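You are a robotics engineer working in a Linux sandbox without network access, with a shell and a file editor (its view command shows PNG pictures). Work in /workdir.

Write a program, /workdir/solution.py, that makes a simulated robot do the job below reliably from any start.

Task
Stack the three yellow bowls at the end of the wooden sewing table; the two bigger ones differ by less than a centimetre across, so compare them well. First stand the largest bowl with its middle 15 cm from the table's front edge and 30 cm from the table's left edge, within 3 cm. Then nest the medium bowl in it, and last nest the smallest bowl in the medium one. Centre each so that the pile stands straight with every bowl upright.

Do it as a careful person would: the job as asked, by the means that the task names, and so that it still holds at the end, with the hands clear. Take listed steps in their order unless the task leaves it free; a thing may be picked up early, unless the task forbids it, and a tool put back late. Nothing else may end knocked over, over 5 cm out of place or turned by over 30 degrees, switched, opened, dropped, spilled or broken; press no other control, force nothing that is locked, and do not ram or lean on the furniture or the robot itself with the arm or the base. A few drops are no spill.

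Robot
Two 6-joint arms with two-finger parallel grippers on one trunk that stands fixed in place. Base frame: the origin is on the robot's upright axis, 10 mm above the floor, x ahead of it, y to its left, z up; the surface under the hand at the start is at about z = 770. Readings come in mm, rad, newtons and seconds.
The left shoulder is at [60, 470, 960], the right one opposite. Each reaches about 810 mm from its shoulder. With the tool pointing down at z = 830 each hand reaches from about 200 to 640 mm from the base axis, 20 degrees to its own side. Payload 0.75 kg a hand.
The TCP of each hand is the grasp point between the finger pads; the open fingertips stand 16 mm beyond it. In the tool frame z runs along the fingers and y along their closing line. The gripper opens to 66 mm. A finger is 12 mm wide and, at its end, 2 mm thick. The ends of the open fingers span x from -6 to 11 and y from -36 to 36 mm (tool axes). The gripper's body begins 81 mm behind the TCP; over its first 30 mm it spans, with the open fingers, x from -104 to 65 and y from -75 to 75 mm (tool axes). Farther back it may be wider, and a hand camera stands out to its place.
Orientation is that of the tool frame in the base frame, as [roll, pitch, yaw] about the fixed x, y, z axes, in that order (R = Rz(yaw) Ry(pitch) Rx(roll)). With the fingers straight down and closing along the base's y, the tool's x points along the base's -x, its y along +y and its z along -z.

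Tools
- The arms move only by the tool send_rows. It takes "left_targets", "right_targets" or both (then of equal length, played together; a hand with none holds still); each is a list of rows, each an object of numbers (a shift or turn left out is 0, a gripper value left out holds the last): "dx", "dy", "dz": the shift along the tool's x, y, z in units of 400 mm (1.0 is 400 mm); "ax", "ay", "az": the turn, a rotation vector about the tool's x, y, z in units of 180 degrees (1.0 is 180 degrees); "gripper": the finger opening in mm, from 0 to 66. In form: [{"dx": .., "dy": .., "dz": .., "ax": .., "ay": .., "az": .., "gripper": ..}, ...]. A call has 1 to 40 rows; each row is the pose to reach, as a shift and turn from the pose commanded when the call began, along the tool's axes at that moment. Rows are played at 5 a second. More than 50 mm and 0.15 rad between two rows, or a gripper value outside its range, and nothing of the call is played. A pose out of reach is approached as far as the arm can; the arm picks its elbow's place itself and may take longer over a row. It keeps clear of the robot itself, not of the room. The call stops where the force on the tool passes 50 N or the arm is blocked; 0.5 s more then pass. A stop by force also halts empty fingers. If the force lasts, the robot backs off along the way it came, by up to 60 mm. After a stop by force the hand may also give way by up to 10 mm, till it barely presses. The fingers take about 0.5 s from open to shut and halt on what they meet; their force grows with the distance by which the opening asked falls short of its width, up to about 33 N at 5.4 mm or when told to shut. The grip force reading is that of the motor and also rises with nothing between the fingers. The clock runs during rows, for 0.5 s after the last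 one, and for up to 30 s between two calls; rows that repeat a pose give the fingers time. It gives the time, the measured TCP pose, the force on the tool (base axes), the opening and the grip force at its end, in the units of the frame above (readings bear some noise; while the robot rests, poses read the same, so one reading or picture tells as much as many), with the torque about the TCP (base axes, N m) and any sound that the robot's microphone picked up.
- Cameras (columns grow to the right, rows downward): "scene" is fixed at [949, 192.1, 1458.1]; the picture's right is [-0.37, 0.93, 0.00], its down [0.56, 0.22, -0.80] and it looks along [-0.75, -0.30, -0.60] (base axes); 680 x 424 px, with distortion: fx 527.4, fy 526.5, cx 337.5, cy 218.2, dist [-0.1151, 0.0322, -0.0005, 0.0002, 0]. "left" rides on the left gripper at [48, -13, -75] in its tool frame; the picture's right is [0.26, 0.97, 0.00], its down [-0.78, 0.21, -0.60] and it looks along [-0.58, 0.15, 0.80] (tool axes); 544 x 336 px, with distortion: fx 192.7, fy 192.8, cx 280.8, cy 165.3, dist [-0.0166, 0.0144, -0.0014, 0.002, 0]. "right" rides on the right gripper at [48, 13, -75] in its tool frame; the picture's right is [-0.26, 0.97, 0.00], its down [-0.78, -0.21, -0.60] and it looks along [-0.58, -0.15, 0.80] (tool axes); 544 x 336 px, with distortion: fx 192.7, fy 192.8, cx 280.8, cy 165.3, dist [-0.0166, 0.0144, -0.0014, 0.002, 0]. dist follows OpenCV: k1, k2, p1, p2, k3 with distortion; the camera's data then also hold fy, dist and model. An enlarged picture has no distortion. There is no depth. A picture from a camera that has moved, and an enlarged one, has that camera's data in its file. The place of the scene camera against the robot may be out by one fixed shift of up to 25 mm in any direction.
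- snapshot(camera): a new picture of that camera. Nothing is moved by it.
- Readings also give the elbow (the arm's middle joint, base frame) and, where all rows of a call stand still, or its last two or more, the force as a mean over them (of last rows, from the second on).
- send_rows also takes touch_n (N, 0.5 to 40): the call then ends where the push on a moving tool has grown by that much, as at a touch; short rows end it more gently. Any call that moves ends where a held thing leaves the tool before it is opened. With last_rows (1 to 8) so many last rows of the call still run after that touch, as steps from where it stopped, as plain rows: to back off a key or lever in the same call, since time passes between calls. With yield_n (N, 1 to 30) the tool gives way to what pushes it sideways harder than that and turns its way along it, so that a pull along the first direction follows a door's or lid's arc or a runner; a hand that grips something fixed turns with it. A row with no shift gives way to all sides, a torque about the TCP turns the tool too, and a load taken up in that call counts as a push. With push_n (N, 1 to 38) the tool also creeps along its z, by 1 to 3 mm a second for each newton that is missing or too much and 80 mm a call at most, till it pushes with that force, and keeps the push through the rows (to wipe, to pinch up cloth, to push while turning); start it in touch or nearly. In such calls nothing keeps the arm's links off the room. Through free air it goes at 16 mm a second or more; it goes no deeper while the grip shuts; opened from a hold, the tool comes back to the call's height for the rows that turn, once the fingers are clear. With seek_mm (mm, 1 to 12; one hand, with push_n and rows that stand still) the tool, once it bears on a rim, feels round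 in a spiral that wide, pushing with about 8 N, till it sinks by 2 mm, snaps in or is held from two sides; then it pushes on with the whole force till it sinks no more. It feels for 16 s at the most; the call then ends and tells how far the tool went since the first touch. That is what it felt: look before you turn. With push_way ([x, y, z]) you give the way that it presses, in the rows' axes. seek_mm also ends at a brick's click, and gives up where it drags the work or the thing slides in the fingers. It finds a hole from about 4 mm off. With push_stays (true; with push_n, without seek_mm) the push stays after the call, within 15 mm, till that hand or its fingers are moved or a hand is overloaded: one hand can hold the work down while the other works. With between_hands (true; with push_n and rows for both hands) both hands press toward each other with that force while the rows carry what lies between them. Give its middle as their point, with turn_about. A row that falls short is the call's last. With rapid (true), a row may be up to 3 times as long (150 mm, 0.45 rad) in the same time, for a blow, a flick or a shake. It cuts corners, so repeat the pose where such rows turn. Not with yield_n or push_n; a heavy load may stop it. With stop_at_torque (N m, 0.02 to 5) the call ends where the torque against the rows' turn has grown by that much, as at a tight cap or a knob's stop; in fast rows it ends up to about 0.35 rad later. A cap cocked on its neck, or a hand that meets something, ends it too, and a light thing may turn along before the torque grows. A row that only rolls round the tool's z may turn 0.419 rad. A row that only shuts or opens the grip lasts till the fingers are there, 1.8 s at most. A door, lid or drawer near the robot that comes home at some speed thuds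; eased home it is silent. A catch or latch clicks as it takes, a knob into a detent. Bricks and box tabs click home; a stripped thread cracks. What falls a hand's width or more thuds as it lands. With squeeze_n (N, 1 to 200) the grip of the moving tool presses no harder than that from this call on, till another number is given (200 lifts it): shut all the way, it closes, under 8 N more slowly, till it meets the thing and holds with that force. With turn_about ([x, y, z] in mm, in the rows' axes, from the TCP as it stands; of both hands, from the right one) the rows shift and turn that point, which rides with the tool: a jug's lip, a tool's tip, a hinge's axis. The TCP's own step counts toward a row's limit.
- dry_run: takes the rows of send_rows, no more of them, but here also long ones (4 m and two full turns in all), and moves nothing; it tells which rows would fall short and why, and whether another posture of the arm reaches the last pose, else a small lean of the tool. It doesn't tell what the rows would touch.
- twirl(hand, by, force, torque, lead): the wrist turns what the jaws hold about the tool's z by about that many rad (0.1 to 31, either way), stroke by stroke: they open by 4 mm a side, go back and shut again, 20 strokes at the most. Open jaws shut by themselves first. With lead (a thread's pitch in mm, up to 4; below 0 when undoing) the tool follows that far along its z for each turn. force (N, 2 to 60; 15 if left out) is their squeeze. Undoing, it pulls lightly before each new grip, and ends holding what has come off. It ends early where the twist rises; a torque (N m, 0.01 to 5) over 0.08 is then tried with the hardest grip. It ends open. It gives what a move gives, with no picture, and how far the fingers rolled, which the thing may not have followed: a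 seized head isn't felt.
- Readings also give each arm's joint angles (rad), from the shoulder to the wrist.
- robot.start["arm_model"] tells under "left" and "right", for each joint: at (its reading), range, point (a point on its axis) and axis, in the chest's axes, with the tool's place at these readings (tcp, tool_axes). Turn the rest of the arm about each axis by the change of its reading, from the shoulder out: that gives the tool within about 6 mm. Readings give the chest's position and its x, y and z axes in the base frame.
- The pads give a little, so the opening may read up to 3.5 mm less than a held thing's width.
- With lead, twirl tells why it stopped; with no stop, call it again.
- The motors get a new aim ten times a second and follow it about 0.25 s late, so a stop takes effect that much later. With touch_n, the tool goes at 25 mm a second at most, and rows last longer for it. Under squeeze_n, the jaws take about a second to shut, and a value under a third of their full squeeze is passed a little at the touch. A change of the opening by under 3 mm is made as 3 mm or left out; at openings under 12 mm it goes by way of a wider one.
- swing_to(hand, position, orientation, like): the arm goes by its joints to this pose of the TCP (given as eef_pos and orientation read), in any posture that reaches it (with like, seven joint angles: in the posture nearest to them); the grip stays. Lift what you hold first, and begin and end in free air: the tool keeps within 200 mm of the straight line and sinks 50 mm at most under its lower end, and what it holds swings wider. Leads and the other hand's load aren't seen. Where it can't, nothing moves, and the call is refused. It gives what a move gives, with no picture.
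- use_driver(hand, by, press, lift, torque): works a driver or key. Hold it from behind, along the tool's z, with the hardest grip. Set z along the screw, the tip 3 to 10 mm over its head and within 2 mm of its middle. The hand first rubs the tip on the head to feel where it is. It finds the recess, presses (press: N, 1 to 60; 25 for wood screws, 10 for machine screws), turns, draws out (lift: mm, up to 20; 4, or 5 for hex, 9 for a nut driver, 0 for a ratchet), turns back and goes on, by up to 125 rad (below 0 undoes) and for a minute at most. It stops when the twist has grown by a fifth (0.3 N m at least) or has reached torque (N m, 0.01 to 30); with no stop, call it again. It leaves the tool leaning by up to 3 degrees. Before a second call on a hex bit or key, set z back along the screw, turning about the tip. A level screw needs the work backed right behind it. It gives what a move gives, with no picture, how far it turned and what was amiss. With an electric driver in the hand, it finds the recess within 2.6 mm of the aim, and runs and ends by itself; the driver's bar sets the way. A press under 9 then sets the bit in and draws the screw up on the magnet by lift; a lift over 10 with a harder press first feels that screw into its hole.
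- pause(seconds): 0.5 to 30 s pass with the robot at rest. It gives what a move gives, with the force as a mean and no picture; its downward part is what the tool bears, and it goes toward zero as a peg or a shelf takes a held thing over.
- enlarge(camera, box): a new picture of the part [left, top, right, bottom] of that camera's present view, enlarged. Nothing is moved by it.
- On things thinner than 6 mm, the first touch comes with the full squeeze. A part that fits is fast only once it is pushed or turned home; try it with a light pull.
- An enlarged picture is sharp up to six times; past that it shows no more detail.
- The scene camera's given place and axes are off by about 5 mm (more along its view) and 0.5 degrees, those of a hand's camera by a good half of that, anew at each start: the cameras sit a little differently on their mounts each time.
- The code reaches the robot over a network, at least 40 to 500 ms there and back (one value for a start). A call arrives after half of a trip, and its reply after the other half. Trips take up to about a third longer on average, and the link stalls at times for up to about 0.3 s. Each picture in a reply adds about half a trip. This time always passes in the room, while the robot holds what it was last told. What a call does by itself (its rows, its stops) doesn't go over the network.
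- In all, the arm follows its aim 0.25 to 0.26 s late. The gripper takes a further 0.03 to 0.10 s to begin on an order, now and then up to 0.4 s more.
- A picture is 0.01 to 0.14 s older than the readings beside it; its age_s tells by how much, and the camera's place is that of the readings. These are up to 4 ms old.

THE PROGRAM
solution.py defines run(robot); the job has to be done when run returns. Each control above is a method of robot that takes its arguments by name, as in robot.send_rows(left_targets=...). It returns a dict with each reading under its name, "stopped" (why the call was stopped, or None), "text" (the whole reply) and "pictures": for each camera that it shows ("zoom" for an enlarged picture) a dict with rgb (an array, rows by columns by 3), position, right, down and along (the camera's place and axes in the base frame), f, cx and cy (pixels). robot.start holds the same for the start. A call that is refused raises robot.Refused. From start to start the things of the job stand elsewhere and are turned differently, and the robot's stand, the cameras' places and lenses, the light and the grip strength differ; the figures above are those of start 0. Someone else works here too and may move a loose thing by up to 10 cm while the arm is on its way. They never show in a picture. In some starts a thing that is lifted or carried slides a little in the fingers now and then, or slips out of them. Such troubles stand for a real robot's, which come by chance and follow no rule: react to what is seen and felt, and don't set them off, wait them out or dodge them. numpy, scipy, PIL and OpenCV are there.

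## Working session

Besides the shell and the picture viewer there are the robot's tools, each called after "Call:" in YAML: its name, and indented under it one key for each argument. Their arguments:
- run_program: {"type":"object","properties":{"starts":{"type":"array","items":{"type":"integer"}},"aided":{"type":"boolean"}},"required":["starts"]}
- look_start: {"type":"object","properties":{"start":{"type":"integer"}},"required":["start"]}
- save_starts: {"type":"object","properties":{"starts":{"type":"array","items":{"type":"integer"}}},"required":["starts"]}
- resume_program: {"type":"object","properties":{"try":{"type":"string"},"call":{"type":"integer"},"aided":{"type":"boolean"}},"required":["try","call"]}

Start 0 reads:
t: 0.0
left_eef_pos: [338.6, 105.4, 1046.6]
left_orientation: [3.131, -0.007, 3.139]
left_contact_force: [0.5, 0.1, -0.1]
left_ft_torque: [-0.02, -0.06, 0.0]
left_grip_width: 66.0
left_grasp_force: 0.1
left_joint angles: [0.918, 0.367, 0.0, 1.114, 0.0, 1.676, 0.916]
left_elbow: [159.1, 341.0, 1218.8]
right_eef_pos: [411.6, -265.3, 1047.9]
right_orientation: [-3.135, -0.007, 3.141]
right_contact_force: [-0.9, 0.4, -0.5]
right_ft_torque: [0.03, -0.08, -0.02]
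right_grip_width: 66.0
right_grasp_force: 0.1
right_joint angles: [0.529, 0.169, 0.0, 1.396, -0.002, 1.587, 0.527]
right_elbow: [154.0, -414.9, 1246.2]
chest position: [0.0, 0.1, 959.9]
chest axes: [[1.0, 0.0, 0.0], [0.0, 1.0, 0.0], [0.0, 0.0, 1.0]]
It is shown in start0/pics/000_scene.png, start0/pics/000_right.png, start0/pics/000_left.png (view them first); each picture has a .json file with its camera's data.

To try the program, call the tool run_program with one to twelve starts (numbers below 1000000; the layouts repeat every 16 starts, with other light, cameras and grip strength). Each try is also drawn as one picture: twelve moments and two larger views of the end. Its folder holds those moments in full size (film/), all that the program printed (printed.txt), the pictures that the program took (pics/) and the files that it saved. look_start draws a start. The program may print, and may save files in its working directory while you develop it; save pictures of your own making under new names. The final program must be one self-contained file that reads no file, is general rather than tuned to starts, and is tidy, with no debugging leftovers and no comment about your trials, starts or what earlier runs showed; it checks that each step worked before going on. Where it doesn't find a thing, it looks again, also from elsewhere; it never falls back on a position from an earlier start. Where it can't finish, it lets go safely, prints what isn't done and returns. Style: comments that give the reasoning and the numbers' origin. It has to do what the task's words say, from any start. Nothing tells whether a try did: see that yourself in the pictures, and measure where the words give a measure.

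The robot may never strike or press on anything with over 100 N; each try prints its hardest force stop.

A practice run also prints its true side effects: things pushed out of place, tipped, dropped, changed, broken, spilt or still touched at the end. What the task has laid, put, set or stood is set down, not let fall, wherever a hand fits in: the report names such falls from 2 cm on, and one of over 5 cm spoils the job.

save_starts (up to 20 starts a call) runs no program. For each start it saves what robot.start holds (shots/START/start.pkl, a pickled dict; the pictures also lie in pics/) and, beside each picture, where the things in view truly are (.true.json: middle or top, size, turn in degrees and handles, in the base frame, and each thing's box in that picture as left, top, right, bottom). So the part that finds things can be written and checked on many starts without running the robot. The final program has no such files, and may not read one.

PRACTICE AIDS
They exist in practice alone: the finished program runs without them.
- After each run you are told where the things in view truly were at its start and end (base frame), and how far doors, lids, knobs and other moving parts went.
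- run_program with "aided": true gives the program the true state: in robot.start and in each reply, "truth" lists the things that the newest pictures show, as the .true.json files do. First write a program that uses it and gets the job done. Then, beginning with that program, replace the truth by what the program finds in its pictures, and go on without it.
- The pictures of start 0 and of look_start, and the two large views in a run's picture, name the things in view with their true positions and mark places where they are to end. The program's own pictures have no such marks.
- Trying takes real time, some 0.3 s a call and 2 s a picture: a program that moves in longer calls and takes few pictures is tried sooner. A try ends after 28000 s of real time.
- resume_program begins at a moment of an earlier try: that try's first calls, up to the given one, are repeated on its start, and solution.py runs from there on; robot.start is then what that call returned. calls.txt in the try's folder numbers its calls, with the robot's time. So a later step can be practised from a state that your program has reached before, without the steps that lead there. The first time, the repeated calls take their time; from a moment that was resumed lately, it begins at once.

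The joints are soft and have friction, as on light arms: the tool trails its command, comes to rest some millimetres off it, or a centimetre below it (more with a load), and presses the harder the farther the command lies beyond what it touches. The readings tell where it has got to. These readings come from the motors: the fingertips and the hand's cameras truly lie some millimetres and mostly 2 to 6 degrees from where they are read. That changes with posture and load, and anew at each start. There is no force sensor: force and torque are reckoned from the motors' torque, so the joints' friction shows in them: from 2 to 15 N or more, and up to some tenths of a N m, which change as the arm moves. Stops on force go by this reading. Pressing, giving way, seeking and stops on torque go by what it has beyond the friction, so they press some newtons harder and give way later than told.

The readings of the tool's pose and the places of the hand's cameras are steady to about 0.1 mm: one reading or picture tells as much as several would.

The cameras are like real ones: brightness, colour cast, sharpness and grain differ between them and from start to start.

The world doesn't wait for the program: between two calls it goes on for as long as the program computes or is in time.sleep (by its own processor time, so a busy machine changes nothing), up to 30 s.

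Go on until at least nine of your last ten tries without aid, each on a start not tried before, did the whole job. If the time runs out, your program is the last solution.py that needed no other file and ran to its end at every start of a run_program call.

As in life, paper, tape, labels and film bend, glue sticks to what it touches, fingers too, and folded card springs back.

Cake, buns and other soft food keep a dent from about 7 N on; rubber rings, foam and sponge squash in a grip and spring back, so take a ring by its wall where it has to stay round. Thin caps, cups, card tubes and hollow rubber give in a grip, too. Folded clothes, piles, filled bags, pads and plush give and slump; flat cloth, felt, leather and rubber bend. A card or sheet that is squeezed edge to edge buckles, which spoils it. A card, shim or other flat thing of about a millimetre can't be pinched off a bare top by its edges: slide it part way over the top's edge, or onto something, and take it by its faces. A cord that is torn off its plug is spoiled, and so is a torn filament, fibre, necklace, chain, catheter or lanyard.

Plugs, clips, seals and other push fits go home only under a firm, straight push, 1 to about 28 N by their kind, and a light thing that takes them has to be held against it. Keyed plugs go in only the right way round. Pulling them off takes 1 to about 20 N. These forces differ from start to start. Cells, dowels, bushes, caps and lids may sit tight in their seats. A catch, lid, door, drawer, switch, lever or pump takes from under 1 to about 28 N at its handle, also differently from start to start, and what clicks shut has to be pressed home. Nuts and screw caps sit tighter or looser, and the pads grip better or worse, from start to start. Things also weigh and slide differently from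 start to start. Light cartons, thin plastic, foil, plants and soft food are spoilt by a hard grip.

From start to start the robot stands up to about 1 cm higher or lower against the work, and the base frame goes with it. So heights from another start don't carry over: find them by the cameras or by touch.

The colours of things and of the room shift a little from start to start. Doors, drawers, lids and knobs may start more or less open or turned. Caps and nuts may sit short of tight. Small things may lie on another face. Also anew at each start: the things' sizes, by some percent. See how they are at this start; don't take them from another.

```bash
cd /workdir; ls -laR . | head -50; cat start0/pics/*.json; nproc; python3 -c "import cv2, scipy, numpy; print(cv2.__version__, scipy.__version__, numpy.__version__)"
```

```text
.:
total 16
drwxr-xr-x  4 agent agent 4096 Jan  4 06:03 .
drwxr-xr-x 22 root  root  4096 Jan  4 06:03 ..
drwxr-xr-x  2 agent agent 4096 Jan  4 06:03 pics
drwxr-xr-x  3 agent agent 4096 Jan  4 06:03 start0

./pics:
total 8
drwxr-xr-x 2 agent agent 4096 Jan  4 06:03 .
drwxr-xr-x 4 agent agent 4096 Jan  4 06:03 ..

./start0:
total 12
drwxr-xr-x 3 agent agent 4096 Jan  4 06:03 .
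drwxr-xr-x 4 agent agent 4096 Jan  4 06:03 ..
drwxr-xr-x 2 agent agent 4096 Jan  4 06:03 pics

./start0/pics:
total 984
drwxr-xr-x 2 agent agent   4096 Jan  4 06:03 .
drwxr-xr-x 3 agent agent   4096 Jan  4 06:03 ..
-rw-r--r-- 1 agent agent    273 Jan  1  1970 000_left.json
-rw-r--r-- 1 agent agent 261931 Jan  1  1970 000_left.png
-rw-r--r-- 1 agent agent    277 Jan  1  1970 000_right.json
-rw-r--r-- 1 agent agent 236311 Jan  1  1970 000_right.png
-rw-r--r-- 1 agent agent    275 Jan  1  1970 000_scene.json
-rw-r--r-- 1 agent agent 484890 Jan  1  1970 000_scene.png
{"position": [290.4, 91.5, 1123.2], "right": [-0.2551, 0.9668, 0.0128], "down": [0.7809, 0.1982, 0.5924], "along": [0.5702, 0.1611, -0.8055], "f": 192.7, "cx": 280.8, "cy": 165.3, "fy": 192.8, "dist": [-0.0166, 0.0144, -0.0014, 0.002, 0], "model": "radial", "age_s": 0.089}{"position": [364.6, -252.1, 1123.2], "right": [0.2558, 0.9667, -0.0082], "down": [0.7807, -0.2016, 0.5916], "along": [0.5702, -0.1578, -0.8062], "f": 192.7, "cx": 280.8, "cy": 165.3, "fy": 192.8, "dist": [-0.0166, 0.0144, -0.0014, 0.002, 0], "model": "radial", "age_s": 0.087}{"position": [949.0, 192.1, 1458.1], "right": [-0.3685, 0.9296, 0.0], "down": [0.5558, 0.2203, -0.8016], "along": [-0.7452, -0.2954, -0.5979], "f": 527.4, "cx": 337.5, "cy": 218.2, "fy": 526.5, "dist": [-0.1151, 0.0322, -0.0005, 0.0002, 0], "model": "radial", "age_s": 0.091}2
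4.12.0 1.16.1 2.3.5
```

View /workdir/start0/pics/000_scene.png

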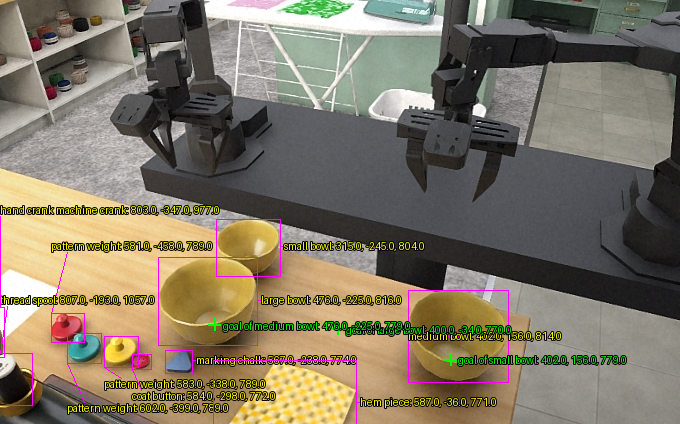

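View /workdir/start0/pics/000_right.png

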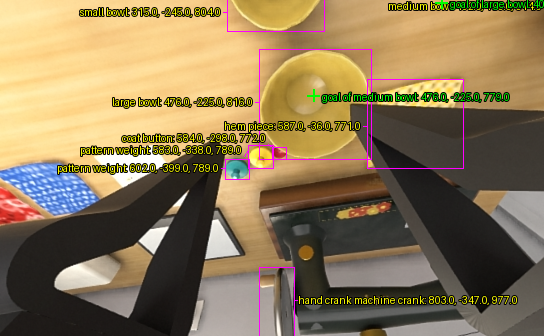

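View /workdir/start0/pics/000_left.png

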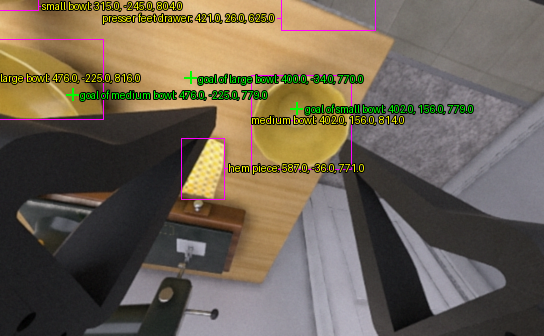

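Call:
save_starts:
  starts: [0,1,2,3,4,5,6,7,8,9,10,11,12,13,14,15]

```text
shots/0: start.pkl, pics/000_scene.true.json, pics/000_right.true.json, pics/000_left.true.json
shots/1: start.pkl, pics/000_scene.true.json, pics/000_right.true.json, pics/000_left.true.json
shots/2: start.pkl, pics/000_scene.true.json, pics/000_right.true.json, pics/000_left.true.json
shots/3: start.pkl, pics/000_scene.true.json, pics/000_right.true.json, pics/000_left.true.json
shots/4: start.pkl, pics/000_scene.true.json, pics/000_right.true.json, pics/000_left.true.json
shots/5: start.pkl, pics/000_scene.true.json, pics/000_right.true.json, pics/000_left.true.json
shots/6: start.pkl, pics/000_scene.true.json, pics/000_right.true.json, pics/000_left.true.json
shots/7: start.pkl, pics/000_scene.true.json, pics/000_right.true.json, pics/000_left.true.json
shots/8: start.pkl, pics/000_scene.true.json, pics/000_right.true.json, pics/000_left.true.json
shots/9: start.pkl, pics/000_scene.true.json, pics/000_right.true.json, pics/000_left.true.json
shots/10: start.pkl, pics/000_scene.true.json, pics/000_right.true.json, pics/000_left.true.json
shots/11: start.pkl, pics/000_scene.true.json, pics/000_right.true.json, pics/000_left.true.json
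shots/12: start.pkl, pics/000_scene.true.json, pics/000_right.true.json, pics/000_left.true.json
shots/13: start.pkl, pics/000_scene.true.json, pics/000_right.true.json, pics/000_left.true.json
shots/14: start.pkl, pics/000_scene.true.json, pics/000_right.true.json, pics/000_left.true.json
shots/15: start.pkl, pics/000_scene.true.json, pics/000_right.true.json, pics/000_left.true.json
```

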